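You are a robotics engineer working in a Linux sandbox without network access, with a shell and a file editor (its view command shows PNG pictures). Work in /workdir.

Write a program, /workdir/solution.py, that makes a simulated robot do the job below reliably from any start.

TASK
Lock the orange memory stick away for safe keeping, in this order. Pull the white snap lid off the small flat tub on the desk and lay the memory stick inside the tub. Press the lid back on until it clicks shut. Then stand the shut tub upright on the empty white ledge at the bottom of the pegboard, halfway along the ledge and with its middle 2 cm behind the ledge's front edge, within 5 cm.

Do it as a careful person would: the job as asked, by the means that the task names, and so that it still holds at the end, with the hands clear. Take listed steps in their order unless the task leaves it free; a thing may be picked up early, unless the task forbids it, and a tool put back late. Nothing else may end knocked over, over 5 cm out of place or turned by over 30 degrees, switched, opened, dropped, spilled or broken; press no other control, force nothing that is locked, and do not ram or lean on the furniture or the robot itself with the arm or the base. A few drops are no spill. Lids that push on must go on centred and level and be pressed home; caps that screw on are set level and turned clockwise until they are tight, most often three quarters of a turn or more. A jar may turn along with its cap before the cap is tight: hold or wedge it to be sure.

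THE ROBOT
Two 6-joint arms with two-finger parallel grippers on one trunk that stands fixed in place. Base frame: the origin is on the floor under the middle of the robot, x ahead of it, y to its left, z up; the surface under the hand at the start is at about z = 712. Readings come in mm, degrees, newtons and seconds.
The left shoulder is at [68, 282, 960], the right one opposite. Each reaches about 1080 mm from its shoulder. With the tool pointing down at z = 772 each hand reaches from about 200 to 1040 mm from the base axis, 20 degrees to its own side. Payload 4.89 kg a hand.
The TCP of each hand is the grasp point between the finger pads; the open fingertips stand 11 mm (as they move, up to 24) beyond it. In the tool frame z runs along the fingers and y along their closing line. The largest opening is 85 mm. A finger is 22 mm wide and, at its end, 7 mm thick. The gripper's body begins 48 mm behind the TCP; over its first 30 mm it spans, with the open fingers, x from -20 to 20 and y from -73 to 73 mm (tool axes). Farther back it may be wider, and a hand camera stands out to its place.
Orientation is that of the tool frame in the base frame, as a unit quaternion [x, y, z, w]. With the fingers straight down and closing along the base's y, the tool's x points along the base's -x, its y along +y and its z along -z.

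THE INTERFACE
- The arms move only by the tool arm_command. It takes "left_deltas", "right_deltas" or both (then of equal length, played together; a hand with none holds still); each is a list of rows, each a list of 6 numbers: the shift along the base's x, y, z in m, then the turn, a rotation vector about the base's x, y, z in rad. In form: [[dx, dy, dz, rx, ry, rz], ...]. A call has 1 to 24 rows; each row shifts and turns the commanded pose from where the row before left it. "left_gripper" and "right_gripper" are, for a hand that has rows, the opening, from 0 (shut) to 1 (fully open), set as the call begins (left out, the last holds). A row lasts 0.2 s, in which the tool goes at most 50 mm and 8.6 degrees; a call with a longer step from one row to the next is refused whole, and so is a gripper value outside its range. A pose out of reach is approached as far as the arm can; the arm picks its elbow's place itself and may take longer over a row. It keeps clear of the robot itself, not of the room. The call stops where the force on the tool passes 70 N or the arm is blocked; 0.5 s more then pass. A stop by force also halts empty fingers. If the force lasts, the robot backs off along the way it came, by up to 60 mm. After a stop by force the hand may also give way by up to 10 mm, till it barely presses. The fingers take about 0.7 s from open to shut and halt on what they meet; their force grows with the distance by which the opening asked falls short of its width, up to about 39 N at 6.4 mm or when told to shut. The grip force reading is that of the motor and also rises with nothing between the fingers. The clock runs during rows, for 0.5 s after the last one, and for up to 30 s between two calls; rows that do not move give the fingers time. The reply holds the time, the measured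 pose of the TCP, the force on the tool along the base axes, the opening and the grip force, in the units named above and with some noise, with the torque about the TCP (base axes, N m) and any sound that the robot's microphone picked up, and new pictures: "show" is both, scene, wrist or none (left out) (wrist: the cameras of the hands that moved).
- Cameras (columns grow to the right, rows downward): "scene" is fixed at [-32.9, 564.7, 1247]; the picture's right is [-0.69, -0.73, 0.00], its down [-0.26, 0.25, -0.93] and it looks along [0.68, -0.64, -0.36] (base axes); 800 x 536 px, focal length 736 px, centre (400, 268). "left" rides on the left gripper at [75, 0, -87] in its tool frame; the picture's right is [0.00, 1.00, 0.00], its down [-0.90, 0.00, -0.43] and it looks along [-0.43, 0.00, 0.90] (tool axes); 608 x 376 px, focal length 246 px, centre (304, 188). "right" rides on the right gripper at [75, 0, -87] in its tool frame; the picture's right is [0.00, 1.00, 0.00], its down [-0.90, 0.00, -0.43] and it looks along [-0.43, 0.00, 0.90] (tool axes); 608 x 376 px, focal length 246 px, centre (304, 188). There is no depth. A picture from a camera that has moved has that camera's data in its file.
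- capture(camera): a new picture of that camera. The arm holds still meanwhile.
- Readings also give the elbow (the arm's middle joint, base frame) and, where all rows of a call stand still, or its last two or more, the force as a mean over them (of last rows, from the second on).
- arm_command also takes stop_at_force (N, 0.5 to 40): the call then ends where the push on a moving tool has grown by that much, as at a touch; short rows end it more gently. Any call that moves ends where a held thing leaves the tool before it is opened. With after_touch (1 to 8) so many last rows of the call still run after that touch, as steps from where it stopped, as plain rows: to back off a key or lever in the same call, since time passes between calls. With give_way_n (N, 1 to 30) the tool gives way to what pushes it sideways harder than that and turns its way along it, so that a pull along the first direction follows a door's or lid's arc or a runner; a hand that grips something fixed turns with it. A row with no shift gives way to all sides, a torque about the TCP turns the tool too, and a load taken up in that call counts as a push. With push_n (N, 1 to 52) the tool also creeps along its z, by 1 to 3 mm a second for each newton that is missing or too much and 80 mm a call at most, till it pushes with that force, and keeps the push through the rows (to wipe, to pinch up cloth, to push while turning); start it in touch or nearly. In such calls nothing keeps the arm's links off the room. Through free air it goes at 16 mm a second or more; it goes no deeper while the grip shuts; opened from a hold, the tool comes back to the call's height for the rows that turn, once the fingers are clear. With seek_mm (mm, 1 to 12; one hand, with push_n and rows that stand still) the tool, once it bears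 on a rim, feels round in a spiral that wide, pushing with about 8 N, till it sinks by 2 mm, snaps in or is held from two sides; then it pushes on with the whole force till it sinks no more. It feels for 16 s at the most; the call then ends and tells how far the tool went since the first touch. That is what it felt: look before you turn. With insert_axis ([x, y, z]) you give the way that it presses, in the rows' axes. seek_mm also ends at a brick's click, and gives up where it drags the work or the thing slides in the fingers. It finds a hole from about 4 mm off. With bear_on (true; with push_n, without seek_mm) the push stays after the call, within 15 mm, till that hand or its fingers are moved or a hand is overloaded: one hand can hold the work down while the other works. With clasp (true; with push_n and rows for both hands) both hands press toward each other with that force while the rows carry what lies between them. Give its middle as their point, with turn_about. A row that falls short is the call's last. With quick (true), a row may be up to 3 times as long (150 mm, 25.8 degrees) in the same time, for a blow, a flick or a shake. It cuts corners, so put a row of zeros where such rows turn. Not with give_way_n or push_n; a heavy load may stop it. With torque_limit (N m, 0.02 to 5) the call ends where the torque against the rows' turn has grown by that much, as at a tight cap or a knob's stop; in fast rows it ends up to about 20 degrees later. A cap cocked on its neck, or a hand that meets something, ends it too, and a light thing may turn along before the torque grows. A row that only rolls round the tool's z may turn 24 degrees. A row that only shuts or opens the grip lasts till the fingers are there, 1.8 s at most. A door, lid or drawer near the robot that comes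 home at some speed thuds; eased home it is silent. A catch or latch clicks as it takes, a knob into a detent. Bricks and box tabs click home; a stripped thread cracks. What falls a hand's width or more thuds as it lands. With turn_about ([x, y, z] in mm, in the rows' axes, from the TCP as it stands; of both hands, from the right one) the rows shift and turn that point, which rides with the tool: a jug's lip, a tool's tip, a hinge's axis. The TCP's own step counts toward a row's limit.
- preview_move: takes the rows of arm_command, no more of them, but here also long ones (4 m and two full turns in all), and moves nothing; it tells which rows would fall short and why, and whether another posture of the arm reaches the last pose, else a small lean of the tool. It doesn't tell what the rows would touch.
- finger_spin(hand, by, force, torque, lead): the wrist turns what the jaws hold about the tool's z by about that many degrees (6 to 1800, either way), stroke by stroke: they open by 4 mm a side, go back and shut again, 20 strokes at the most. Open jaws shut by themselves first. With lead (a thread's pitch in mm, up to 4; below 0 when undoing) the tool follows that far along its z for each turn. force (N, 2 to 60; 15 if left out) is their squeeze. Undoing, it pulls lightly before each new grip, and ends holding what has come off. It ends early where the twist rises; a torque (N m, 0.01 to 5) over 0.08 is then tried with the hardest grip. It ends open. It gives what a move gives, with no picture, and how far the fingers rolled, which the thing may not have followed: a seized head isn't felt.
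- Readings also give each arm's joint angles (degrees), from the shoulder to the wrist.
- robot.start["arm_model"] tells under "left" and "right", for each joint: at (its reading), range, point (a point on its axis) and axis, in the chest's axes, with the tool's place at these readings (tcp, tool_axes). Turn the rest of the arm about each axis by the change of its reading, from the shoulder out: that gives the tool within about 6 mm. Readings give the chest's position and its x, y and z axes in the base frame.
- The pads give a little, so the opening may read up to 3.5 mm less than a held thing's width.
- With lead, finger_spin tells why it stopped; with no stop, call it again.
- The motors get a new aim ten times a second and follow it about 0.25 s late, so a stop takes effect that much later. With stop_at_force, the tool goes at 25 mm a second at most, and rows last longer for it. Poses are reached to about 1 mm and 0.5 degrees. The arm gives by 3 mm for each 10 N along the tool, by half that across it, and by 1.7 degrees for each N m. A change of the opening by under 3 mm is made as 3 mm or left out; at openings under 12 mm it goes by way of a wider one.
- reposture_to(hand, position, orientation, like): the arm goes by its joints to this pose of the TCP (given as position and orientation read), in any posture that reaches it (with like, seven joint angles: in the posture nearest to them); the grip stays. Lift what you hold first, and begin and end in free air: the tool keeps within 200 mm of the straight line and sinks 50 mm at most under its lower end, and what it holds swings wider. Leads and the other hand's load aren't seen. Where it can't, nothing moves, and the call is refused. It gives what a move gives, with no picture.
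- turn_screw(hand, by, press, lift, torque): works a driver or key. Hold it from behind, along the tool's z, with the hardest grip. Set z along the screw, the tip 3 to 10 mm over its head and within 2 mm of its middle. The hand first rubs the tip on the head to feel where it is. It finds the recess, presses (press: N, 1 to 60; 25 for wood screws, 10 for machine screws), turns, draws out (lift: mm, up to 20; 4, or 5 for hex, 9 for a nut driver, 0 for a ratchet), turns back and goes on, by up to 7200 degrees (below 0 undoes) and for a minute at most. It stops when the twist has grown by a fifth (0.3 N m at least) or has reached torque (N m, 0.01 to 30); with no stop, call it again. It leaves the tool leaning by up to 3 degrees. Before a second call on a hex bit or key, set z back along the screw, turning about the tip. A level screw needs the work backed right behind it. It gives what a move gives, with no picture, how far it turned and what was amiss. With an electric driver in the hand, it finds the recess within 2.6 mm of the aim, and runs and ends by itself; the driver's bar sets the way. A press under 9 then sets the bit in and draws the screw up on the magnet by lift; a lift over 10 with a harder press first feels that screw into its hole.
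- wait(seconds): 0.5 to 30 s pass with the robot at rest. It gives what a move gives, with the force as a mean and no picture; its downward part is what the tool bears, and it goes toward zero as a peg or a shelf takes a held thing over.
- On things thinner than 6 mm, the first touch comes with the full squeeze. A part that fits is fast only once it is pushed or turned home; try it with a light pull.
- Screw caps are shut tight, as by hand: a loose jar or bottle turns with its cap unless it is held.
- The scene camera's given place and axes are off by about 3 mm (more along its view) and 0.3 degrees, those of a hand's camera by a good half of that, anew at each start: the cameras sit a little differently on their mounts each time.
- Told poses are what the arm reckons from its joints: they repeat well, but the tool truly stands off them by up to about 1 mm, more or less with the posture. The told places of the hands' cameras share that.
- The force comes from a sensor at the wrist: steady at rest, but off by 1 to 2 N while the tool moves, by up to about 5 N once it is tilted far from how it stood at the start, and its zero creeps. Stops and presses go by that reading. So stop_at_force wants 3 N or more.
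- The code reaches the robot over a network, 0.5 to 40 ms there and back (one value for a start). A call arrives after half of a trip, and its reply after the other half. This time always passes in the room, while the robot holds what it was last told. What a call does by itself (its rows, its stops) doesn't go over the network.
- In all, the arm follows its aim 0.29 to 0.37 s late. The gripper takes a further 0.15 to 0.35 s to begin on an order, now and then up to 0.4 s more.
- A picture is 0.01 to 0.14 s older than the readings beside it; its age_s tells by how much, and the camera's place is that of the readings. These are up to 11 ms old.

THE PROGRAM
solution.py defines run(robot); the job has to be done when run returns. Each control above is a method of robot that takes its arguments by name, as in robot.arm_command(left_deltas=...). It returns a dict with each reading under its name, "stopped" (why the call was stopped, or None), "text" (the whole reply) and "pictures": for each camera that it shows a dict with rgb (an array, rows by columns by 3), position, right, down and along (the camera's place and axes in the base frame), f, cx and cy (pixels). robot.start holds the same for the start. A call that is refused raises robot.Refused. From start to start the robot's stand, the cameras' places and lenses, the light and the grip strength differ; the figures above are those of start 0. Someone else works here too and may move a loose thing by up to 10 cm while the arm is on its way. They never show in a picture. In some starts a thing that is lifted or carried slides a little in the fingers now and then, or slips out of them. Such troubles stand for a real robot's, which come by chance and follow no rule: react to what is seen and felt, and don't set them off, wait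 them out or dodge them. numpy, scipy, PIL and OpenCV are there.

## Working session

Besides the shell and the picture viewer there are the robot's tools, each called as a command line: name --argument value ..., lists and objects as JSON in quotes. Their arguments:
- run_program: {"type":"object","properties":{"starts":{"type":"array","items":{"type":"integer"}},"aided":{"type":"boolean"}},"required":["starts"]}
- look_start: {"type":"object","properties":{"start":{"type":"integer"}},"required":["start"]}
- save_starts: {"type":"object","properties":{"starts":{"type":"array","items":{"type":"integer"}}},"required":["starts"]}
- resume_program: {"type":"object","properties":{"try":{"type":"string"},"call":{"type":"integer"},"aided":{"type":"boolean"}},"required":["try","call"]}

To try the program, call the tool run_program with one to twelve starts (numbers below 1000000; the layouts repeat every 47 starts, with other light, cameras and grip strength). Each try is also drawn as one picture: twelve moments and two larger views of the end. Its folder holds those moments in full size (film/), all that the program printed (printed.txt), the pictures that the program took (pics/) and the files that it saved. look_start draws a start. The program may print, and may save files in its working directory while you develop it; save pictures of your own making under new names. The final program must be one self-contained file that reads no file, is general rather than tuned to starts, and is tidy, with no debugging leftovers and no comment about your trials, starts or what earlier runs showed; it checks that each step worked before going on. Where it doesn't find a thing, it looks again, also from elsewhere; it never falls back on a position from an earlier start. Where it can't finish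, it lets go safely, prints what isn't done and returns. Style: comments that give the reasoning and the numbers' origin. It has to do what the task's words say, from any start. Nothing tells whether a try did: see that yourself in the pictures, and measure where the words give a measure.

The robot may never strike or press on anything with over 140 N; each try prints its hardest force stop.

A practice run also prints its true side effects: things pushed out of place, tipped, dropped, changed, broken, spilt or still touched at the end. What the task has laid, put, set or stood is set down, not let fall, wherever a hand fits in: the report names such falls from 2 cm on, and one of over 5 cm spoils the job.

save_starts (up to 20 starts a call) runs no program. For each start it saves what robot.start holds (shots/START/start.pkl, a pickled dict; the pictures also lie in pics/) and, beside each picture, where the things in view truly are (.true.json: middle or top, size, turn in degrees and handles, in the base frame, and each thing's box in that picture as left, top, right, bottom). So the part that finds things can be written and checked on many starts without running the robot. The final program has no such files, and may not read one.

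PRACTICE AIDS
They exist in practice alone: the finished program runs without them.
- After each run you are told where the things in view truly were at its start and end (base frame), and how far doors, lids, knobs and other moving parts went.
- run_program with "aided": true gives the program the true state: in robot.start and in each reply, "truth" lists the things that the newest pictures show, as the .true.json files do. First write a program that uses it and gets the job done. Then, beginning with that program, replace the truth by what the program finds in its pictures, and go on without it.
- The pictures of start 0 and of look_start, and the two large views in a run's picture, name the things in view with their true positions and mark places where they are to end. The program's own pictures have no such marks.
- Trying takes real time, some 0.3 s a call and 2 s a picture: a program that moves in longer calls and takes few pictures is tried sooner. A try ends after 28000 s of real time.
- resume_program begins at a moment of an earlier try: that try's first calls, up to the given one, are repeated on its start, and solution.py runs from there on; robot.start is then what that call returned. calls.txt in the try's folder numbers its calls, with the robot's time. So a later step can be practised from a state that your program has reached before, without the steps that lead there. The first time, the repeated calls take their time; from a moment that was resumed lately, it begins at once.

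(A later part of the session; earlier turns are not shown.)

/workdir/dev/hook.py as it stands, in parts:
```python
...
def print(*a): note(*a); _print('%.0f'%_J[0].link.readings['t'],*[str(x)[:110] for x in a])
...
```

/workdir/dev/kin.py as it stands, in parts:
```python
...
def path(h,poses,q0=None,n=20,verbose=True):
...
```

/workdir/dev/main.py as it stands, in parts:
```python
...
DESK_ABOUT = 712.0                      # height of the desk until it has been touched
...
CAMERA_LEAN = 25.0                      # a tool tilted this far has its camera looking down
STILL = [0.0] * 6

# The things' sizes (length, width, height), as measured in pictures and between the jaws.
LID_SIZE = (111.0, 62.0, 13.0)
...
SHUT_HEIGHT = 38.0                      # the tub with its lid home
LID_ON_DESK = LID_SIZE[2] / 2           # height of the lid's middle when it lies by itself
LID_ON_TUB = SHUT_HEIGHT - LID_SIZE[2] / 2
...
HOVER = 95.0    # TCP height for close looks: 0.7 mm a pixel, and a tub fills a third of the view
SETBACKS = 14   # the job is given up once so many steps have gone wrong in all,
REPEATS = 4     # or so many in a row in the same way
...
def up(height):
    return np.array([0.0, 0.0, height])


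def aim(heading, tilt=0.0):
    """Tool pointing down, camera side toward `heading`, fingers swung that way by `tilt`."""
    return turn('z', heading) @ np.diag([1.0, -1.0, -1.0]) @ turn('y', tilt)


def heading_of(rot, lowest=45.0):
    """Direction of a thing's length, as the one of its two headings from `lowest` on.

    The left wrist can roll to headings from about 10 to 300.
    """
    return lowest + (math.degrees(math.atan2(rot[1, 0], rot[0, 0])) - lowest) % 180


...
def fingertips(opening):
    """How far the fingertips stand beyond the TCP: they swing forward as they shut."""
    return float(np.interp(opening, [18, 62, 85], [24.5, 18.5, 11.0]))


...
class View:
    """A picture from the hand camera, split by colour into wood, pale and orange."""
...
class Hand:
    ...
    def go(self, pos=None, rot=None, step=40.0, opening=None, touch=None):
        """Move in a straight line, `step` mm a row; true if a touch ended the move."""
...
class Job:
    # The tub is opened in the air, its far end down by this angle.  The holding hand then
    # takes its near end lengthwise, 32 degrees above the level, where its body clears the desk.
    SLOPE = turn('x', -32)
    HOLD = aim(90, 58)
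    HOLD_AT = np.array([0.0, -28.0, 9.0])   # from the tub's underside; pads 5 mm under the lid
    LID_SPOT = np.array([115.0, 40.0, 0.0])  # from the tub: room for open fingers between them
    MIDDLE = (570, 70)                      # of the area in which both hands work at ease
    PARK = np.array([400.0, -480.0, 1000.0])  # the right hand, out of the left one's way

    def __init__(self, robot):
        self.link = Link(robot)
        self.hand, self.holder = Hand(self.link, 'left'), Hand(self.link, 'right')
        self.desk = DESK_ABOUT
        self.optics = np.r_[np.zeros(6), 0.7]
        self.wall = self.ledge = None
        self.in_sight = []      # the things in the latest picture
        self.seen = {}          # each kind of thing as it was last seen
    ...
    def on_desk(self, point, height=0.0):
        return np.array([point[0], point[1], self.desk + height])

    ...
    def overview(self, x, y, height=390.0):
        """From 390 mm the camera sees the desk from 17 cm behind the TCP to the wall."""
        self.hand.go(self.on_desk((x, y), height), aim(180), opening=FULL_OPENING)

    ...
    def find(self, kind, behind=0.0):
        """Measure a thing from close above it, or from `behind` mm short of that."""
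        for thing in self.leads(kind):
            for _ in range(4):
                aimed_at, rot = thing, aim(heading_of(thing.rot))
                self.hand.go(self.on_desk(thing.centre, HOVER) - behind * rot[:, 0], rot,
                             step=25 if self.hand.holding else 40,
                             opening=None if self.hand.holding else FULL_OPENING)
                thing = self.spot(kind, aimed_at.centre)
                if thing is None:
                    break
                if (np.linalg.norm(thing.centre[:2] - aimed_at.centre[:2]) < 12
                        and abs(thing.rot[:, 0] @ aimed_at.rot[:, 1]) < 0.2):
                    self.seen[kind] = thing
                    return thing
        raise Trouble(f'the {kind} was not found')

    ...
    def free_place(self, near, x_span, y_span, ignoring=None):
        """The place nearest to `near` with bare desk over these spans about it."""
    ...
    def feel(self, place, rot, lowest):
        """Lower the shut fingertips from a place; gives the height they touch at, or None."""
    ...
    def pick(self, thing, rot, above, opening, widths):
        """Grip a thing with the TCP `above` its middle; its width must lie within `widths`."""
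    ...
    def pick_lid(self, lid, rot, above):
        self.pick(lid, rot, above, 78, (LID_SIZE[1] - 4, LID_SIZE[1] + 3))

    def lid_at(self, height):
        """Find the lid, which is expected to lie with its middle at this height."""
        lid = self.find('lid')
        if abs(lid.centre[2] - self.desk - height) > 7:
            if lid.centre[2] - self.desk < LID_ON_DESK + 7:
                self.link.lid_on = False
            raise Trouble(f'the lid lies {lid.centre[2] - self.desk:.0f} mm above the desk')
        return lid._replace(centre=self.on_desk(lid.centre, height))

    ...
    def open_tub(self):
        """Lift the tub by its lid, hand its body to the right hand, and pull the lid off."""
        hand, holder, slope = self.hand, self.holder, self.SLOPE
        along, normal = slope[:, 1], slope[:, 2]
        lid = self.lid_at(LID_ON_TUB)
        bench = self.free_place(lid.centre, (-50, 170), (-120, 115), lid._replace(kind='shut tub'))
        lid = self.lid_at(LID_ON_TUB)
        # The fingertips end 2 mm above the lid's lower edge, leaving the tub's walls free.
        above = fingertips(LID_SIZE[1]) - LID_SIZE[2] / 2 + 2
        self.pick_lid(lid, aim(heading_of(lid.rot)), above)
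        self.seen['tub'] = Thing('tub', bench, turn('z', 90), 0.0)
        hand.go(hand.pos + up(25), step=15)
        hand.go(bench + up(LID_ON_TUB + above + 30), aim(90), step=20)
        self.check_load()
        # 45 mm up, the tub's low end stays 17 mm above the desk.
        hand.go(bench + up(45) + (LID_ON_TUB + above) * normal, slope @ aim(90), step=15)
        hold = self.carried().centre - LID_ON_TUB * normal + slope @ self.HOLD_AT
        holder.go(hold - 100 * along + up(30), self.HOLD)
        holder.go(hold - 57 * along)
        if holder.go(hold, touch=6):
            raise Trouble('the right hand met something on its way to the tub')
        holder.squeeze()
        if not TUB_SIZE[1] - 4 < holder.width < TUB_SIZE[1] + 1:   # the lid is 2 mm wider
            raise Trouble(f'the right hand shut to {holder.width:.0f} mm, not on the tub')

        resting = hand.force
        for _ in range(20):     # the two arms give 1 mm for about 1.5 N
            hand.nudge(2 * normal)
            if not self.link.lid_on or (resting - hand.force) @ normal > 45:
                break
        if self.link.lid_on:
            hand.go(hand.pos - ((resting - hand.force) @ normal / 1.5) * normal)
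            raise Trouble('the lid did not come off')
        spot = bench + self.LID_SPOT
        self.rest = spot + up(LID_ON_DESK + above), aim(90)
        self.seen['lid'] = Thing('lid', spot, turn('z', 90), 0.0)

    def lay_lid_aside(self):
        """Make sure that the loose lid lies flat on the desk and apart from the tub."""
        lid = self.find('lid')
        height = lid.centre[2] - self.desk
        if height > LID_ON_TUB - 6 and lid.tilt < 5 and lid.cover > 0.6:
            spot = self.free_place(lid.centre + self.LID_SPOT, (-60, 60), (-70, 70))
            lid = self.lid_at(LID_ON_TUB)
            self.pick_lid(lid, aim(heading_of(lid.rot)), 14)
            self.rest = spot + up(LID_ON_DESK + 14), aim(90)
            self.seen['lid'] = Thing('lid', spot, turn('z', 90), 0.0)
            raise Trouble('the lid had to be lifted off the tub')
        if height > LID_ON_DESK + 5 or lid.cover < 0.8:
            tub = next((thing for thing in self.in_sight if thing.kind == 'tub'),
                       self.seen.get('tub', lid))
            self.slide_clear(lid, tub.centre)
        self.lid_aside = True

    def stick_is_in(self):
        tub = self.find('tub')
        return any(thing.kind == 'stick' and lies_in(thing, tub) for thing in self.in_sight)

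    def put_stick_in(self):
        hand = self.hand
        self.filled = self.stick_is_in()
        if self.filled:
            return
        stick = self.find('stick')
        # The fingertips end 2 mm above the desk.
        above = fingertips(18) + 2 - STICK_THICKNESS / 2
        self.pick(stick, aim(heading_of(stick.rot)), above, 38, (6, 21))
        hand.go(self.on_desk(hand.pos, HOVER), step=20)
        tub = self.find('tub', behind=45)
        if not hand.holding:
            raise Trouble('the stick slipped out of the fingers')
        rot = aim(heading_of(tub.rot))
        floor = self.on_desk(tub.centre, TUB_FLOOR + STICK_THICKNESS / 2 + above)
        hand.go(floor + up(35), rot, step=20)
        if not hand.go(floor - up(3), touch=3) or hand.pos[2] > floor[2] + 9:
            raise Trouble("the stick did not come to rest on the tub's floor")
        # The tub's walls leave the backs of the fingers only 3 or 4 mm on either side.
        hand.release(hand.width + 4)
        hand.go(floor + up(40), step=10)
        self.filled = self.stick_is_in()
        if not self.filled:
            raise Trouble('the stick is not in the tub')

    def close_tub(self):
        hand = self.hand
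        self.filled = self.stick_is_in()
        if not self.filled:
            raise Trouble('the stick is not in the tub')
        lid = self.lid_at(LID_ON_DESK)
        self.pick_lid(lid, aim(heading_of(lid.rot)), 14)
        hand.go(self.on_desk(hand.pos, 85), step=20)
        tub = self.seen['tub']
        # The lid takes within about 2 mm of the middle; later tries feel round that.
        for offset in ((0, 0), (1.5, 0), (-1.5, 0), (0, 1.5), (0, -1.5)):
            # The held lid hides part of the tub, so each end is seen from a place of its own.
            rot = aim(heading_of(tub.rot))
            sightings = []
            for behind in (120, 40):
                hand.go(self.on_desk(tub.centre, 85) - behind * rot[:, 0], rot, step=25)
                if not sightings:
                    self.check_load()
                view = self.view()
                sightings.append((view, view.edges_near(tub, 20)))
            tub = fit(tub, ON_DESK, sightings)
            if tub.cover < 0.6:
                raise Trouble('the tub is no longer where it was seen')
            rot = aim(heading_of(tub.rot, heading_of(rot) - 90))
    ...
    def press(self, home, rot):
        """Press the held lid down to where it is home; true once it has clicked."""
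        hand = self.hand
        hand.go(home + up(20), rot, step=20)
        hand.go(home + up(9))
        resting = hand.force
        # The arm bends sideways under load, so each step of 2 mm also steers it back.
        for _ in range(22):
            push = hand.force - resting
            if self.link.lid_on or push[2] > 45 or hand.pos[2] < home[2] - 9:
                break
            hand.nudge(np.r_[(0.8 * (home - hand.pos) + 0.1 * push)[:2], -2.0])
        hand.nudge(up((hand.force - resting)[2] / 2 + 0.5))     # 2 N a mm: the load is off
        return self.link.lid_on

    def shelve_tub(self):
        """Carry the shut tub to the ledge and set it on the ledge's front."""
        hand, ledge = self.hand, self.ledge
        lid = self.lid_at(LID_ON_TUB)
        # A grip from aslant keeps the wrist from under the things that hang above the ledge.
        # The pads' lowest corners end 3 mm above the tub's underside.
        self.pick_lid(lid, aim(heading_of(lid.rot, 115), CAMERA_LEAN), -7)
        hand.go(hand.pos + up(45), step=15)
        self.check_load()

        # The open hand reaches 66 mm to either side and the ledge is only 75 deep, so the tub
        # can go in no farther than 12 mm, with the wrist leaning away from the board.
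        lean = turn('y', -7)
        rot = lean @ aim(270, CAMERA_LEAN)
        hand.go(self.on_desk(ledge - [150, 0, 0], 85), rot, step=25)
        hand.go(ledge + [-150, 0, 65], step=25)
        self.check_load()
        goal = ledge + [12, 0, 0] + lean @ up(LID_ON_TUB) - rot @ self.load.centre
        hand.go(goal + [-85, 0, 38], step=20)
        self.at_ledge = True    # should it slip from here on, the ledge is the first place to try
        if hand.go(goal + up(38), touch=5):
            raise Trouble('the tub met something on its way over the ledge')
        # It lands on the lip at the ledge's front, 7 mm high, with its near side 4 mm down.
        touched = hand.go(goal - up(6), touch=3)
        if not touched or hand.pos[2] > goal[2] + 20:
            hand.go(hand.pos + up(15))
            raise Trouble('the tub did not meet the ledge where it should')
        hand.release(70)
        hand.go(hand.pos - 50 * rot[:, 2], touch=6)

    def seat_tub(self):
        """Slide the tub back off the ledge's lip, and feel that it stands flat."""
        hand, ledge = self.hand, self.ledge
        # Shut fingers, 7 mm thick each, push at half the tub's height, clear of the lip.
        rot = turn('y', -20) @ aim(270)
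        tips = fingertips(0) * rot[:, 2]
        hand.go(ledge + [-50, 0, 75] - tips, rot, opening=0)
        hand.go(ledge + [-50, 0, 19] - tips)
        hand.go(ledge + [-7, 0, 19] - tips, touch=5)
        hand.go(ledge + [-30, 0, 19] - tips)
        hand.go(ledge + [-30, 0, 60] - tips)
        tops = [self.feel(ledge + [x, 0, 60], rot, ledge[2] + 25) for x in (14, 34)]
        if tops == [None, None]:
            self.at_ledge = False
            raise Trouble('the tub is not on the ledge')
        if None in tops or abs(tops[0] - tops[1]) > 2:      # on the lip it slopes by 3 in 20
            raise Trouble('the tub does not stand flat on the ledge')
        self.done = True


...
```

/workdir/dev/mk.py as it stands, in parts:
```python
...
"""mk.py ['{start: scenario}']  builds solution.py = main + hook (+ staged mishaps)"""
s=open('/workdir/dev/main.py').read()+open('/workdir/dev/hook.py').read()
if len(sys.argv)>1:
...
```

```bash
cd /workdir; cp dev/main.py dev/main_v3.py; python3 - <<'EOF'
p='/workdir/dev/main.py'; s=open(p).read()
def rep(a,b):
    global s
    assert s.count(a)==1,(s.count(a),a); s=s.replace(a,b)
rep("""STILL = [0.0] * 6
""","""STIFFEST_FIT = 45.0                     # the most that a push fit takes to go on or come off
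STILL = [0.0] * 6
""")
rep("""    LID_SPOT = np.array([115.0, 40.0, 0.0])  # from the tub: room for open fingers between them
    MIDDLE = (570, 70)                      # of the area in which both hands work at ease
    PARK = np.array([400.0, -480.0, 1000.0])  # the right hand, out of the left one's way
""","""    # With the TCP this far above the lid's middle, the fingertips end 2 mm short of the lid's
    # lower edge, and so leave the tub's walls and the desk untouched.
    LID_GRIP = fingertips(LID_SIZE[1]) - LID_SIZE[2] / 2 + 2
    LID_SPOT = np.array([115.0, 40.0, 0.0])     # from the tub: room for open fingers between
    MIDDLE = (570, 70)                          # of the area in which both hands work at ease
    PARK = np.array([400.0, -480.0, 1000.0])    # the right hand, out of the left one's way
""")
rep("""    HOLD_AT = np.array([0.0, -28.0, 9.0])   # from the tub's underside; pads 5 mm under the lid
""","""    HOLD_AT = np.array([0.0, -28.0, 9.0])       # from the tub's underside: 5 mm under the lid
""")
rep("""                if (np.linalg.norm(thing.centre[:2] - aimed_at.centre[:2]) < 12
""","""                # Seen from where it was meant to be seen, no finger hides any of it.
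                if (np.linalg.norm(thing.centre[:2] - aimed_at.centre[:2]) < 12
""")
rep("""        self.pick(lid, rot, above, 78, (LID_SIZE[1] - 4, LID_SIZE[1] + 3))
""","""        # The open jaws have 8 mm to spare on either side; shut, the pads give by up to 3.5 mm.
        self.pick(lid, rot, above, LID_SIZE[1] + 16, (LID_SIZE[1] - 4, LID_SIZE[1] + 3))
""")
rep("""        if abs(lid.centre[2] - self.desk - height) > 7:
""","""        if abs(lid.centre[2] - self.desk - height) > 7:     # one view gives the height to 3 mm
""")
rep("""        bench = self.free_place(lid.centre, (-50, 170), (-120, 115), lid._replace(kind='shut tub'))
        lid = self.lid_at(LID_ON_TUB)
        # The fingertips end 2 mm above the lid's lower edge, leaving the tub's walls free.
        above = fingertips(LID_SIZE[1]) - LID_SIZE[2] / 2 + 2
        self.pick_lid(lid, aim(heading_of(lid.rot)), above)
""","""        # The place must have room for the lid behind the tub, and for the right hand beside it.
        bench = self.free_place(lid.centre, (-50, 170), (-120, 115), lid._replace(kind='shut tub'))
        lid = self.lid_at(LID_ON_TUB)
        self.pick_lid(lid, aim(heading_of(lid.rot)), self.LID_GRIP)
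""")
rep("""        hand.go(bench + up(LID_ON_TUB + above + 30), aim(90), step=20)
""","""        hand.go(bench + up(LID_ON_TUB + self.LID_GRIP + 30), aim(90), step=20)
""")
rep("""        hand.go(bench + up(45) + (LID_ON_TUB + above) * normal, slope @ aim(90), step=15)
""","""        hand.go(bench + up(45) + (LID_ON_TUB + self.LID_GRIP) * normal, slope @ aim(90), step=15)
""")
rep("""        holder.go(hold - 57 * along)
""","""        holder.go(hold - 57 * along)    # the fingertips are still 2 cm short of the tub
""")
rep("(resting - hand.force) @ normal > 45:","(resting - hand.force) @ normal > STIFFEST_FIT:")
rep("spot + up(LID_ON_DESK + above), aim(90)","spot + up(LID_ON_DESK + self.LID_GRIP), aim(90)")
rep("""            self.pick_lid(lid, aim(heading_of(lid.rot)), 14)
            self.rest = spot + up(LID_ON_DESK + 14), aim(90)
""","""            self.pick_lid(lid, aim(heading_of(lid.rot)), self.LID_GRIP)
            self.rest = spot + up(LID_ON_DESK + self.LID_GRIP), aim(90)
""")
rep("""        self.pick_lid(lid, aim(heading_of(lid.rot)), 14)
        hand.go(self.on_desk(hand.pos, 85), step=20)
""","""        self.pick_lid(lid, aim(heading_of(lid.rot)), self.LID_GRIP)
        hand.go(self.on_desk(hand.pos, CARRY), step=20)
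""")
rep("hand.go(self.on_desk(tub.centre, 85) - behind","hand.go(self.on_desk(tub.centre, CARRY) - behind")
rep("self.on_desk(ledge - [150, 0, 0], 85)","self.on_desk(ledge - [150, 0, 0], CARRY)")
rep("""SETBACKS = 14 ""","""CARRY = 85.0    # TCP height with the lid or tub in hand: it clears whatever lies on the desk
SETBACKS = 14 """)
rep("push[2] > 45 or","push[2] > STIFFEST_FIT or")
rep("""    def stick_is_in(self):
        tub""","""    def stick_is_in(self):
        \"\"\"Look into the tub from close above it.\"\"\"
        tub""")
rep("""    def put_stick_in(self):
        hand = self.hand
""","""    def put_stick_in(self):
        \"\"\"Pick up the stick and lay it lengthwise on the tub's floor.\"\"\"
        hand = self.hand
""")
rep("""        # The fingertips end 2 mm above the desk.
""","""        # The fingertips end 2 mm above the desk, and have 10 mm to spare beside the 18 mm body.
""")
rep("""        tub = self.find('tub', behind=45)
""","""        tub = self.find('tub', behind=45)   # from right above, the shut fingers would hide it
""")
rep("""    def close_tub(self):
        hand = self.hand
""","""    def close_tub(self):
        \"\"\"Pick up the lid, line it up with the tub and press it home.\"\"\"
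        hand = self.hand
""")
rep("""        hand, ledge = self.hand, self.ledge
        lid = self.lid_at(LID_ON_TUB)
""","""        hand, ledge = self.hand, self.ledge     # the ledge's point is the middle of its front
        lid = self.lid_at(LID_ON_TUB)
""")
rep("""        # Shut fingers, 7 mm thick each, push at half the tub's height, clear of the lip.
""","""        # Shut fingers, 7 mm thick each, push at half the tub's height until its side is just
        # behind the lip.  That is as near to the front as the 60 mm wide tub stands upright.
""")
open(p,'w').write(s)
EOF
awk 'length>100{print FILENAME": "FNR": "length}' dev/main.py; python3 -c "
import sys; sys.path.insert(0,'dev'); import main; print(main.Job.LID_GRIP)"; sed -n 455,720p dev/main.py
```

```text
14.0
    def release(self, opening):
        self.send([STILL], opening=min(opening, FULL_OPENING))


# ----------------------------------------------------------------------------------- the job

class Job:
    # The tub is opened in the air, its far end down by this angle.  The holding hand then
    # takes its near end lengthwise, 32 degrees above the level, where its body clears the desk.
    SLOPE = turn('x', -32)
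    HOLD = aim(90, 58)
    HOLD_AT = np.array([0.0, -28.0, 9.0])       # from the tub's underside: 5 mm under the lid
    # With the TCP this far above the lid's middle, the fingertips end 2 mm short of the lid's
    # lower edge, and so leave the tub's walls and the desk untouched.
    LID_GRIP = fingertips(LID_SIZE[1]) - LID_SIZE[2] / 2 + 2
    LID_SPOT = np.array([115.0, 40.0, 0.0])     # from the tub: room for open fingers between
    MIDDLE = (570, 70)                          # of the area in which both hands work at ease
    PARK = np.array([400.0, -480.0, 1000.0])    # the right hand, out of the left one's way

    def __init__(self, robot):
        self.link = Link(robot)
        self.hand, self.holder = Hand(self.link, 'left'), Hand(self.link, 'right')
        self.desk = DESK_ABOUT
        self.optics = np.r_[np.zeros(6), 0.7]
        self.wall = self.ledge = None
        self.in_sight = []      # the things in the latest picture
        self.seen = {}          # each kind of thing as it was last seen
        self.load = None        # the left hand's load, in the tool frame
        self.gripped = None     # the same as it lay when the jaws shut
        self.rest = None        # the TCP pose at which that load stands on the desk
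        self.blocked = None     # the thing at which the last grip was blocked
        self.calibrated = self.lid_aside = self.filled = self.at_ledge = self.done = False

    def run(self):
        setbacks = []
        while not self.done and len(setbacks) < SETBACKS:
            try:
                self.clear_hands()
                self.next_step()()
            except Trouble as trouble:
                print(f'Setback: {trouble}.')
                self.lid_aside = False      # it may have fallen, so it is looked at again
                setbacks.append(str(trouble))
                if setbacks[-REPEATS:] == REPEATS * [str(trouble)]:
                    break
        for _ in range(3):
            try:
                self.clear_hands()
                break
            except Trouble as trouble:
                print(f'While letting go: {trouble}.')
        print(self.report())

    def next_step(self):
        if not self.calibrated:
            return self.calibrate
        if self.ledge is None:
            return self.find_ledge
        if self.at_ledge:
            return self.seat_tub
        if self.link.lid_on:
            return self.shelve_tub if self.filled else self.open_tub
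        if not self.lid_aside:
            return self.lay_lid_aside
        return self.close_tub if self.filled else self.put_stick_in

    def report(self):
        if self.done:
            return 'Done: the stick is in the shut tub, and the tub stands on the ledge.'
        steps = ['pulling the lid off', 'laying the stick in the tub', 'pressing the lid on',
                 'standing the tub on the ledge']
        finished = 2 + self.link.lid_on if self.filled else 1 - self.link.lid_on
        return 'Not done: ' + ', '.join(steps[finished:]) + '.'

    # ---- looking

    def on_desk(self, point, height=0.0):
        return np.array([point[0], point[1], self.desk + height])

    def carried(self):
        """Where the left hand's load is now."""
        return self.load._replace(centre=self.hand.pos + self.hand.rot @ self.load.centre,
                                  rot=self.hand.rot @ self.load.rot)

    def view(self, mask_load=True):
        load = self.carried() if mask_load and self.hand.holding else None
        return View(self.link.picture('left'), self.hand, self.optics, load)

    def look(self):
        """What lies in a new picture, on the part of the desk where the hand can work."""
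        self.in_sight = [thing for thing in things_in(self.view(), self.desk)
                         if 320 < thing.centre[0] < self.wall - 150 and abs(thing.centre[1]) < 450]
        return self.in_sight

    def spot(self, kind, near):
        """The thing of this kind that is nearest to a place in a new picture, or None."""
        return min((thing for thing in self.look() if thing.kind == kind), default=None,
                   key=lambda thing: np.linalg.norm(thing.centre[:2] - near[:2]))

    def overview(self, x, y, height=390.0):
        """From 390 mm the camera sees the desk from 17 cm behind the TCP to the wall."""
        self.hand.go(self.on_desk((x, y), height), aim(180), opening=FULL_OPENING)

    def leads(self, kind):
        """Places worth a close look: where it was last seen, then what overviews turn up."""
        if kind in self.seen:
            yield self.seen[kind]
        if self.hand.holding:
            return
        for x, y, height in ((480, 50, 390), (480, -130, 300), (480, 250, 300), (650, 50, 280),
                             (380, 50, 280), (650, -150, 250), (650, 300, 280)):
            self.overview(x, y, height)
            # From afar a tub may pass for a lid, so the other kind is tried as well.
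            alike = ('stick',) if kind == 'stick' else ('lid', 'tub')
            things = [thing for thing in self.look() if thing.kind in alike]
            yield from sorted(things, key=lambda thing: (thing.kind != kind, -thing.cover))[:2]

    def find(self, kind, behind=0.0):
        """Measure a thing from close above it, or from `behind` mm short of that."""
        for thing in self.leads(kind):
            for _ in range(4):
                aimed_at, rot = thing, aim(heading_of(thing.rot))
                self.hand.go(self.on_desk(thing.centre, HOVER) - behind * rot[:, 0], rot,
                             step=25 if self.hand.holding else 40,
                             opening=None if self.hand.holding else FULL_OPENING)
                thing = self.spot(kind, aimed_at.centre)
                if thing is None:
                    break
                # Seen from where it was meant to be seen, no finger hides any of it.
                if (np.linalg.norm(thing.centre[:2] - aimed_at.centre[:2]) < 12
                        and abs(thing.rot[:, 0] @ aimed_at.rot[:, 1]) < 0.2):
                    self.seen[kind] = thing
                    return thing
        raise Trouble(f'the {kind} was not found')

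    def check_load(self):
        """Measure anew how the lid or the shut tub lies between the fingers."""
        if not self.hand.holding:
            raise Trouble(f'the {self.load.kind} slipped out of the fingers')
        view, expected = self.view(mask_load=False), self.carried()
        expected = expected._replace(kind='shut tub' if self.link.lid_on else 'lid')
        load = fit(expected, IN_JAWS, [(view, view.edges_near(expected, 25))])
        if load.cover < 0.6:
            raise Trouble(f'the {load.kind} has shifted in the fingers')
        self.load = load._replace(centre=(load.centre - self.hand.pos) @ self.hand.rot,
                                  rot=self.hand.rot.T @ load.rot)
        slid = np.linalg.norm(self.load.centre - self.gripped.centre)
        pitched = angle_between(self.load.rot, self.gripped.rot)
        if slid > 8 or pitched > 6:     # less than that is allowed for when it is set down
            raise Trouble(f'the {load.kind} slid {slid:.0f} mm and turned {pitched:.0f} degrees')

    def free_place(self, near, x_span, y_span, ignoring=None):
        """The place nearest to `near` with bare desk over these spans about it."""
        self.overview(near[0] - 60, near[1], 330)
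        view = self.view()
        xs, ys = np.arange(300, self.wall, 5.0), np.arange(-400, 500, 5.0)
        tone = view.desk_map(xs, ys, self.desk)
        cost = np.where(np.isnan(tone), 0.1, abs(tone) > 0.25)    # unseen desk is second best
        grid = np.stack(np.meshgrid(xs, ys, [self.desk], indexing='ij'), axis=-1).reshape(-1, 3)
        if ignoring:
            cost[(view.outside(view.project(grid), ignoring) < 6).reshape(cost.shape)] = 0

        def price(place):
            x, y = xs - place[0], ys - place[1]
            taken = cost[(x > x_span[0]) & (x < x_span[1])][:, (y > y_span[0]) & (y < y_span[1])]
            return 10 * taken.sum() + math.dist(place, near[:2])

        # Both hands work at ease from 45 to 70 cm ahead, a little left of the middle.
        return self.on_desk(min(((x, y) for x in range(450, 701, 10)
                                 for y in range(-50, 201, 10)), key=price))

    def feel(self, place, rot, lowest):
        """Lower the shut fingertips from a place; gives the height they touch at, or None."""
        tips = fingertips(0) * rot[:, 2]
        self.hand.go(place - tips, rot, opening=0)
        touched = self.hand.go(np.r_[place[:2], lowest] - tips, touch=3)
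        height = (self.hand.pos + tips)[2]
        self.hand.go(place - tips)
        return height if touched else None

    # ---- getting one's bearings

    def calibrate(self):
        """Find the wall, the desk's height and how the camera sits on its mount.

        The camera may be 4 mm from its told place, while the lid must go on within 2 mm.  Seen
        with several wrist rolls and from several distances, the shut tub shows that offset.
        """
        xs = np.arange(700, 1200, 5.0)
        self.overview(480, 50)
        tone = self.view().desk_map(xs, np.arange(-150, 250, 5.0), self.desk)
        white = (tone > 0.25).sum(axis=1) > 2 * (tone < 0.25).sum(axis=1)
        if not white.any():
            raise Trouble('the wall was not found')
        self.wall = xs[np.argmax(white)]

        lid = self.find('lid')
        bare = self.free_place(lid.centre + self.LID_SPOT, (-30, 30), (-30, 30))
        self.hand.go(bare + up(HOVER), aim(135), opening=0)
        height = self.feel(bare + up(20), aim(135), self.desk - 20)
        if height is None:
            raise Trouble('the desk was not felt')
        self.desk = height
        self.hand.go(bare + up(HOVER))

        lid = self.find('lid')
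        tub = Thing('shut tub', self.on_desk(lid.centre, LID_ON_TUB), lid.rot, 0.0)
        heading = heading_of(lid.rot)
        across = heading + (90 if heading < 150 else -90)
        sightings = []
        for direction, behind, height in ((heading, 0, HOVER), (across, 50, HOVER),
                                          (across, -20, 230), (heading, 45, 120)):
            rot = aim(direction)
            self.hand.go(self.on_desk(tub.centre, height) - behind * rot[:, 0], rot)
            view = self.view()
            sightings.append((view, view.edges_near(tub, 20)))
        if min(len(pixels) for _, pixels in sightings) < 100:
            raise Trouble('the tub was moved while it was measured')

        def misses(unknowns):
            """The unknowns are the optics' seven figures and the tub's pose."""
            trial = tub.moved(ON_DESK, unknowns[7:])
            for view, _ in sightings:
                view.correct(unknowns[:7])
            # The mount's turn is known to be small (0.2 degrees) and is held near that.
            return np.concatenate([view.outside(pixels[::2], trial) for view, pixels in sightings]
                                  + 4 * [unknowns[3:6] / 0.3])

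        solution = np.zeros(10)
        for slack in (5.0, 1.0):
            solution = least_squares(misses, solution, loss='cauchy', f_scale=slack).x
        misses(solution)
        tub = tub.moved(ON_DESK, solution[7:])
        if (min(view.cover(pixels, tub) for view, pixels in sightings) < 0.7
                or np.linalg.norm(solution[:3]) > 12):
            raise Trouble('the views of the tub do not agree')
        self.optics, self.calibrated = solution[:7], True

    def find_ledge(self):
        """Look down along the wall until two views give the ledge's front corners."""
        rot = aim(45, CAMERA_LEAN)
        sightings = []
        # The hand stays 12 cm off the wall, clear of what hangs on the board.
        for y in (220, 120, 20, 170, 70, 320, 420):
            self.hand.go(np.array([self.wall - 170, y, self.desk + 480]) - rot @ CAMERA, rot,
                         opening=0)
            view = self.view()
            corners = ledge_corners(view)
            if corners is not None:
                sightings.append((view.place, *corners))
            if len(sightings) < 2 or corners is None:
                continue
            places, *rays = zip(*sightings)
            (right, miss_a), (left, miss_b) = (triangulate(places, corner) for corner in rays)
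            if (max(miss_a, miss_b) < 3 and abs(left[2] - right[2]) < 10
                    and left[1] - right[1] > LID_SIZE[0] and left[2] > self.desk + 60):
                self.ledge = (left + right) / 2
                return
            sightings.pop(0)
        raise Trouble('the ledge was not found')

    # ---- picking up and putting down

    def slide_clear(self, thing, away_from):
        """Make room for the fingers: drag a thing 5 cm away from a place, then start afresh.
```

```bash
cd /workdir; python3 - <<'EOF'
p='/workdir/dev/main.py'; s=open(p).read()
def rep(a,b):
    global s
    assert s.count(a)==1,(s.count(a),a); s=s.replace(a,b)
rep("""        xs = np.arange(700, 1200, 5.0)
        self.overview(480, 50)
""","""        self.desk = DESK_ABOUT
        xs = np.arange(700, 1200, 5.0)
        self.overview(480, 50)
""")
rep("""        height = self.feel(bare + up(20), aim(135), self.desk - 20)
        if height is None:
""","""        # The touch begins above the tub's height, in case the tub is moved there meanwhile.
        height = self.feel(bare + up(SHUT_HEIGHT + 10), aim(135), self.desk - 20)
        if height is None or height > self.desk + 20:
""")
rep("""        self.optics = np.r_[np.zeros(6), 0.7]
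""","""        self.optics = np.r_[np.zeros(6), 0.7]       # as View.correct takes them
""")
rep("""        # The hand stays 12 cm off the wall, clear of what hangs on the board.
""","""        # The camera leads and stays 17 cm off the wall; things on the board stand out by 10.
""")
open(p,'w').write(s)
EOF
awk 'length>100{print FILENAME": "FNR": "length}' dev/main.py; cp dev/main.py solution.py; python3 -c "import solution"; grep -n -i -E "truth|open\(|pickle|trial|start [0-9]|debug" solution.py; sed -n 722,1030p solution.py
```

```text
238:        trial = thing.moved(ways, amounts)
239:        return np.concatenate([view.outside(pixels[::2], trial) for view, pixels in sightings])
678:            trial = tub.moved(ON_DESK, unknowns[7:])
682:            return np.concatenate([view.outside(pixels[::2], trial) for view, pixels in sightings]

        The shut fingertips are pressed on its top, where they grip better than the desk does.
        """
        hand, rot = self.hand, aim(heading_of(thing.rot))
        way = self.on_desk(thing.centre) - self.on_desk(away_from)
        way /= max(np.linalg.norm(way), 1e-6)
        start = self.on_desk(thing.centre + 4 * way, fingertips(0))
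        hand.go(self.on_desk(start, HOVER), rot)
        hand.go(start + up(55), opening=0)
        if hand.go(start + up(5), touch=3):
            hand.send([np.r_[way * 0.003, 0, 0, 0]] * 16, push_n=6)
            self.seen[thing.kind] = thing._replace(centre=thing.centre + 48 * way)
        hand.go(hand.pos + up(50))
        raise Trouble(f'the {thing.kind} had to be slid clear')

    def pick(self, thing, rot, above, opening, widths):
        """Grip a thing with the TCP `above` its middle; its width must lie within `widths`."""
        hand, target = self.hand, thing.centre + up(above)
        # A finger is 22 mm wide and, at the height of the tub's rim, 14 mm thick.
        fingers = (target + ring(28, opening + 32, 1, 0) @ rot.T)[:, :2].astype(np.float32)
        for other in self.in_sight:
            top = np.vstack(other.parts())[:, 2].max()
            if (other.kind != thing.kind and top > target[2] - fingertips(widths[0])
                    and cv2.intersectConvexConvex(cv2.convexHull(fingers), other.footprint())[0]):
                self.slide_clear(thing, other.centre)
        hand.go(target - 45 * rot[:, 2], rot, opening=opening)
        if hand.go(target, touch=5):
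            hand.go(target - 45 * rot[:, 2])
            if self.blocked == thing.kind:      # twice running: it wasn't just being moved
                self.blocked = None
                self.slide_clear(thing, thing.centre + thing.rot[:, 0] * np.sign(
                    (thing.centre - self.on_desk(self.MIDDLE)) @ thing.rot[:, 0] + 1e-6))
            self.blocked = thing.kind
            raise Trouble(f'the fingers met something beside the {thing.kind}')
        self.blocked = None
        again = self.spot(thing.kind, thing.centre)
        if again is None or np.linalg.norm(again.centre[:2] - thing.centre[:2]) > 5:
            raise Trouble(f'the {thing.kind} is no longer between the fingers')
        # The jaws will centre it and square it up.
        centre = (np.r_[again.centre[:2], thing.centre[2]] - hand.pos) @ hand.rot * [1, 0, 1]
        level = turn('z', math.degrees(math.atan2(hand.rot[0, 1], -hand.rot[1, 1])))
        self.load = self.gripped = Thing(thing.kind, centre, hand.rot.T @ level, 1.0)
        self.rest = hand.pos, hand.rot
        hand.squeeze()
        if not widths[0] < hand.width < widths[1]:
            raise Trouble(f'the jaws shut to {hand.width:.0f} mm on the {thing.kind}')

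    def pick_lid(self, lid, rot, above):
        # The open jaws have 8 mm to spare on either side; shut, the pads give by up to 3.5 mm.
        self.pick(lid, rot, above, LID_SIZE[1] + 16, (LID_SIZE[1] - 4, LID_SIZE[1] + 3))

    def lid_at(self, height):
        """Find the lid, which is expected to lie with its middle at this height."""
        lid = self.find('lid')
        if abs(lid.centre[2] - self.desk - height) > 7:     # one view gives the height to 3 mm
            if lid.centre[2] - self.desk < LID_ON_DESK + 7:
                self.link.lid_on = False
            raise Trouble(f'the lid lies {lid.centre[2] - self.desk:.0f} mm above the desk')
        return lid._replace(centre=self.on_desk(lid.centre, height))

    def put_down(self):
        """Set the left hand's load down at its resting place, by feel."""
        hand, (pos, rot) = self.hand, self.rest
        if np.linalg.norm(hand.pos[:2] - pos[:2]) > 5:
            height = max(hand.pos[2], pos[2] + 70)
            hand.go(np.r_[hand.pos[:2], height], step=20)
            hand.go(np.r_[pos[:2], height], rot, step=25)
        if hand.pos[2] > pos[2] + 55:
            hand.go(pos + up(55), rot, step=25)
        hand.go(pos - up(1), rot, touch=3)
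        if hand.pos[2] > pos[2] + 8:    # it hangs askew: ease it flat rather than let it fall
            hand.go(pos, touch=15)
        hand.release(hand.width + 14)
        hand.go(hand.pos + up(HOVER / 2))

    def set_tub_down(self):
        """The right hand stands the tub on its far edge and lowers the near end about that."""
        holder = self.holder
        reach = np.array([0, TUB_SIZE[0] / 2, 0]) - self.HOLD_AT
        edge = self.on_desk(holder.pos + self.SLOPE @ reach)
        holder.go(edge - self.SLOPE @ reach, touch=4)
        # The tub turns between the pads at 10 to 15 N.  At 8 degrees the fingers are about to
        # reach the desk, and the near end has 1 cm left to sink.
        for slope in (20, 12, 8):
            if holder.go(edge - turn('x', -slope) @ reach, self.HOLD, touch=25):
                break

    def clear_hands(self):
        """Put down whatever is held, and bring both hands into free air."""
        hand, holder = self.hand, self.holder
        if self.calibrated and hand.pos[0] > self.wall - 200 and hand.pos[2] > self.desk + 150:
            hand.go(hand.pos + up(10), touch=8)     # off the ledge, then away from the board
            hand.go([self.wall - 230, *hand.pos[1:]], step=25)
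        # While both hands hold the shut tub, the right one just lets go.
        if holder.holding and not (hand.holding and self.link.lid_on):
            if not hand.holding:
                hand.go(opening=FULL_OPENING)
            if hand.pos[1] < holder.pos[1] + 110:
                hand.go(hand.pos + 25 * self.SLOPE[:, 2], step=10)
                hand.go(self.on_desk(holder.pos + [0, 125, 0], 100), aim(90), step=20)
            self.set_tub_down()
        if np.linalg.norm(holder.pos - self.PARK) > 10:
            if holder.pos[2] < self.desk + 200:
                if holder.holding:
                    holder.release(76)
                holder.go(holder.pos - 60 * holder.rot[:, 2] + up(10), step=20)
                holder.go(holder.pos + [0, -60, 100])
            holder.go(self.PARK, aim(120), opening=FULL_OPENING)
        if hand.holding:
            self.at_ledge = False
            self.put_down()
        if hand.pos[2] < self.desk + HOVER - 5:
            hand.go(self.on_desk(hand.pos, HOVER))

    # ---- the steps

    def open_tub(self):
        """Lift the tub by its lid, hand its body to the right hand, and pull the lid off."""
        hand, holder, slope = self.hand, self.holder, self.SLOPE
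        along, normal = slope[:, 1], slope[:, 2]
        lid = self.lid_at(LID_ON_TUB)
        # The place must have room for the lid behind the tub, and for the right hand beside it.
        bench = self.free_place(lid.centre, (-50, 170), (-120, 115), lid._replace(kind='shut tub'))
        lid = self.lid_at(LID_ON_TUB)
        self.pick_lid(lid, aim(heading_of(lid.rot)), self.LID_GRIP)
        self.seen['tub'] = Thing('tub', bench, turn('z', 90), 0.0)
        hand.go(hand.pos + up(25), step=15)
        hand.go(bench + up(LID_ON_TUB + self.LID_GRIP + 30), aim(90), step=20)
        self.check_load()
        # 45 mm up, the tub's low end stays 17 mm above the desk.
        hand.go(bench + up(45) + (LID_ON_TUB + self.LID_GRIP) * normal, slope @ aim(90), step=15)
        hold = self.carried().centre - LID_ON_TUB * normal + slope @ self.HOLD_AT
        holder.go(hold - 100 * along + up(30), self.HOLD)
        holder.go(hold - 57 * along)    # the fingertips are still 2 cm short of the tub
        if holder.go(hold, touch=6):
            raise Trouble('the right hand met something on its way to the tub')
        holder.squeeze()
        if not TUB_SIZE[1] - 4 < holder.width < TUB_SIZE[1] + 1:   # the lid is 2 mm wider
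            raise Trouble(f'the right hand shut to {holder.width:.0f} mm, not on the tub')

        resting = hand.force
        for _ in range(20):     # the two arms give 1 mm for about 1.5 N
            hand.nudge(2 * normal)
            if not self.link.lid_on or (resting - hand.force) @ normal > STIFFEST_FIT:
                break
        if self.link.lid_on:
            hand.go(hand.pos - ((resting - hand.force) @ normal / 1.5) * normal)
            raise Trouble('the lid did not come off')
        spot = bench + self.LID_SPOT
        self.rest = spot + up(LID_ON_DESK + self.LID_GRIP), aim(90)
        self.seen['lid'] = Thing('lid', spot, turn('z', 90), 0.0)

    def lay_lid_aside(self):
        """Make sure that the loose lid lies flat on the desk and apart from the tub."""
        lid = self.find('lid')
        height = lid.centre[2] - self.desk
        if height > LID_ON_TUB - 6 and lid.tilt < 5 and lid.cover > 0.6:
            spot = self.free_place(lid.centre + self.LID_SPOT, (-60, 60), (-70, 70))
            lid = self.lid_at(LID_ON_TUB)
            self.pick_lid(lid, aim(heading_of(lid.rot)), self.LID_GRIP)
            self.rest = spot + up(LID_ON_DESK + self.LID_GRIP), aim(90)
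            self.seen['lid'] = Thing('lid', spot, turn('z', 90), 0.0)
            raise Trouble('the lid had to be lifted off the tub')
        if height > LID_ON_DESK + 5 or lid.cover < 0.8:
            tub = next((thing for thing in self.in_sight if thing.kind == 'tub'),
                       self.seen.get('tub', lid))
            self.slide_clear(lid, tub.centre)
        self.lid_aside = True

    def stick_is_in(self):
        """Look into the tub from close above it."""
        tub = self.find('tub')
        return any(thing.kind == 'stick' and lies_in(thing, tub) for thing in self.in_sight)

    def put_stick_in(self):
        """Pick up the stick and lay it lengthwise on the tub's floor."""
        hand = self.hand
        self.filled = self.stick_is_in()
        if self.filled:
            return
        stick = self.find('stick')
        # The fingertips end 2 mm above the desk, and have 10 mm to spare beside the 18 mm body.
        above = fingertips(18) + 2 - STICK_THICKNESS / 2
        self.pick(stick, aim(heading_of(stick.rot)), above, 38, (6, 21))
        hand.go(self.on_desk(hand.pos, HOVER), step=20)
        tub = self.find('tub', behind=45)   # from right above, the shut fingers would hide it
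        if not hand.holding:
            raise Trouble('the stick slipped out of the fingers')
        rot = aim(heading_of(tub.rot))
        floor = self.on_desk(tub.centre, TUB_FLOOR + STICK_THICKNESS / 2 + above)
        hand.go(floor + up(35), rot, step=20)
        if not hand.go(floor - up(3), touch=3) or hand.pos[2] > floor[2] + 9:
            raise Trouble("the stick did not come to rest on the tub's floor")
        # The tub's walls leave the backs of the fingers only 3 or 4 mm on either side.
        hand.release(hand.width + 4)
        hand.go(floor + up(40), step=10)
        self.filled = self.stick_is_in()
        if not self.filled:
            raise Trouble('the stick is not in the tub')

    def close_tub(self):
        """Pick up the lid, line it up with the tub and press it home."""
        hand = self.hand
        self.filled = self.stick_is_in()
        if not self.filled:
            raise Trouble('the stick is not in the tub')
        lid = self.lid_at(LID_ON_DESK)
        self.pick_lid(lid, aim(heading_of(lid.rot)), self.LID_GRIP)
        hand.go(self.on_desk(hand.pos, CARRY), step=20)
        tub = self.seen['tub']
        # The lid takes within about 2 mm of the middle; later tries feel round that.
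        for offset in ((0, 0), (1.5, 0), (-1.5, 0), (0, 1.5), (0, -1.5)):
            # The held lid hides part of the tub, so each end is seen from a place of its own.
            rot = aim(heading_of(tub.rot))
            sightings = []
            for behind in (120, 40):
                hand.go(self.on_desk(tub.centre, CARRY) - behind * rot[:, 0], rot, step=25)
                if not sightings:
                    self.check_load()
                view = self.view()
                sightings.append((view, view.edges_near(tub, 20)))
            tub = fit(tub, ON_DESK, sightings)
            if tub.cover < 0.6:
                raise Trouble('the tub is no longer where it was seen')
            rot = aim(heading_of(tub.rot, heading_of(rot) - 90))
            home = self.on_desk(tub.centre, LID_ON_TUB) + rot @ ([*offset, 0] - self.load.centre)
            if self.press(home, rot):
                hand.release(76)
                self.seen['lid'] = tub._replace(kind='lid')
                return
            hand.go(home + up(40), step=15)
        raise Trouble('the lid did not click shut')

    def press(self, home, rot):
        """Press the held lid down to where it is home; true once it has clicked."""
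        hand = self.hand
        hand.go(home + up(20), rot, step=20)
        hand.go(home + up(9))
        resting = hand.force
        # The arm bends sideways under load, so each step of 2 mm also steers it back.
        for _ in range(22):
            push = hand.force - resting
            if self.link.lid_on or push[2] > STIFFEST_FIT or hand.pos[2] < home[2] - 9:
                break
            hand.nudge(np.r_[(0.8 * (home - hand.pos) + 0.1 * push)[:2], -2.0])
        hand.nudge(up((hand.force - resting)[2] / 2 + 0.5))     # 2 N a mm: the load is off
        return self.link.lid_on

    def shelve_tub(self):
        """Carry the shut tub to the ledge and set it on the ledge's front."""
        hand, ledge = self.hand, self.ledge     # the ledge's point is the middle of its front
        lid = self.lid_at(LID_ON_TUB)
        # A grip from aslant keeps the wrist from under the things that hang above the ledge.
        # The pads' lowest corners end 3 mm above the tub's underside.
        self.pick_lid(lid, aim(heading_of(lid.rot, 115), CAMERA_LEAN), -7)
        hand.go(hand.pos + up(45), step=15)
        self.check_load()

        # The open hand reaches 66 mm to either side and the ledge is only 75 deep, so the tub
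        # can go in no farther than 12 mm, with the wrist leaning away from the board.
        lean = turn('y', -7)
        rot = lean @ aim(270, CAMERA_LEAN)
        hand.go(self.on_desk(ledge - [150, 0, 0], CARRY), rot, step=25)
        hand.go(ledge + [-150, 0, 65], step=25)
        self.check_load()
        goal = ledge + [12, 0, 0] + lean @ up(LID_ON_TUB) - rot @ self.load.centre
        hand.go(goal + [-85, 0, 38], step=20)
        self.at_ledge = True    # should it slip from here on, the ledge is the first place to try
        if hand.go(goal + up(38), touch=5):
            raise Trouble('the tub met something on its way over the ledge')
        # It lands on the lip at the ledge's front, 7 mm high, with its near side 4 mm down.
        touched = hand.go(goal - up(6), touch=3)
        if not touched or hand.pos[2] > goal[2] + 20:
            hand.go(hand.pos + up(15))
            raise Trouble('the tub did not meet the ledge where it should')
        hand.release(70)
        hand.go(hand.pos - 50 * rot[:, 2], touch=6)

    def seat_tub(self):
        """Slide the tub back off the ledge's lip, and feel that it stands flat."""
        hand, ledge = self.hand, self.ledge
        # Shut fingers, 7 mm thick each, push at half the tub's height until its side is just
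        # behind the lip.  That is as near to the front as the 60 mm wide tub stands upright.
        rot = turn('y', -20) @ aim(270)
        tips = fingertips(0) * rot[:, 2]
        hand.go(ledge + [-50, 0, 75] - tips, rot, opening=0)
        hand.go(ledge + [-50, 0, 19] - tips)
        hand.go(ledge + [-7, 0, 19] - tips, touch=5)
        hand.go(ledge + [-30, 0, 19] - tips)
        hand.go(ledge + [-30, 0, 60] - tips)
        tops = [self.feel(ledge + [x, 0, 60], rot, ledge[2] + 25) for x in (14, 34)]
        if tops == [None, None]:
            self.at_ledge = False
            raise Trouble('the tub is not on the ledge')
        if None in tops or abs(tops[0] - tops[1]) > 2:      # on the lip it slopes by 3 in 20
            raise Trouble('the tub does not stand flat on the ledge')
        self.done = True


def run(robot):
    Job(robot).run()
```

```bash
cd /workdir; sed -i 's/\btrial\b/moved/g' dev/main.py; grep -n "moved = \|, moved)" dev/main.py; cp dev/main.py solution.py; python3 -c "import solution"; md5sum solution.py
```

```text
238:        moved = thing.moved(ways, amounts)
239:        return np.concatenate([view.outside(pixels[::2], moved) for view, pixels in sightings])
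678:            moved = tub.moved(ON_DESK, unknowns[7:])
682:            return np.concatenate([view.outside(pixels[::2], moved) for view, pixels in sightings]
81638afed11a6c0b5d04f38262c6a634  solution.py
```

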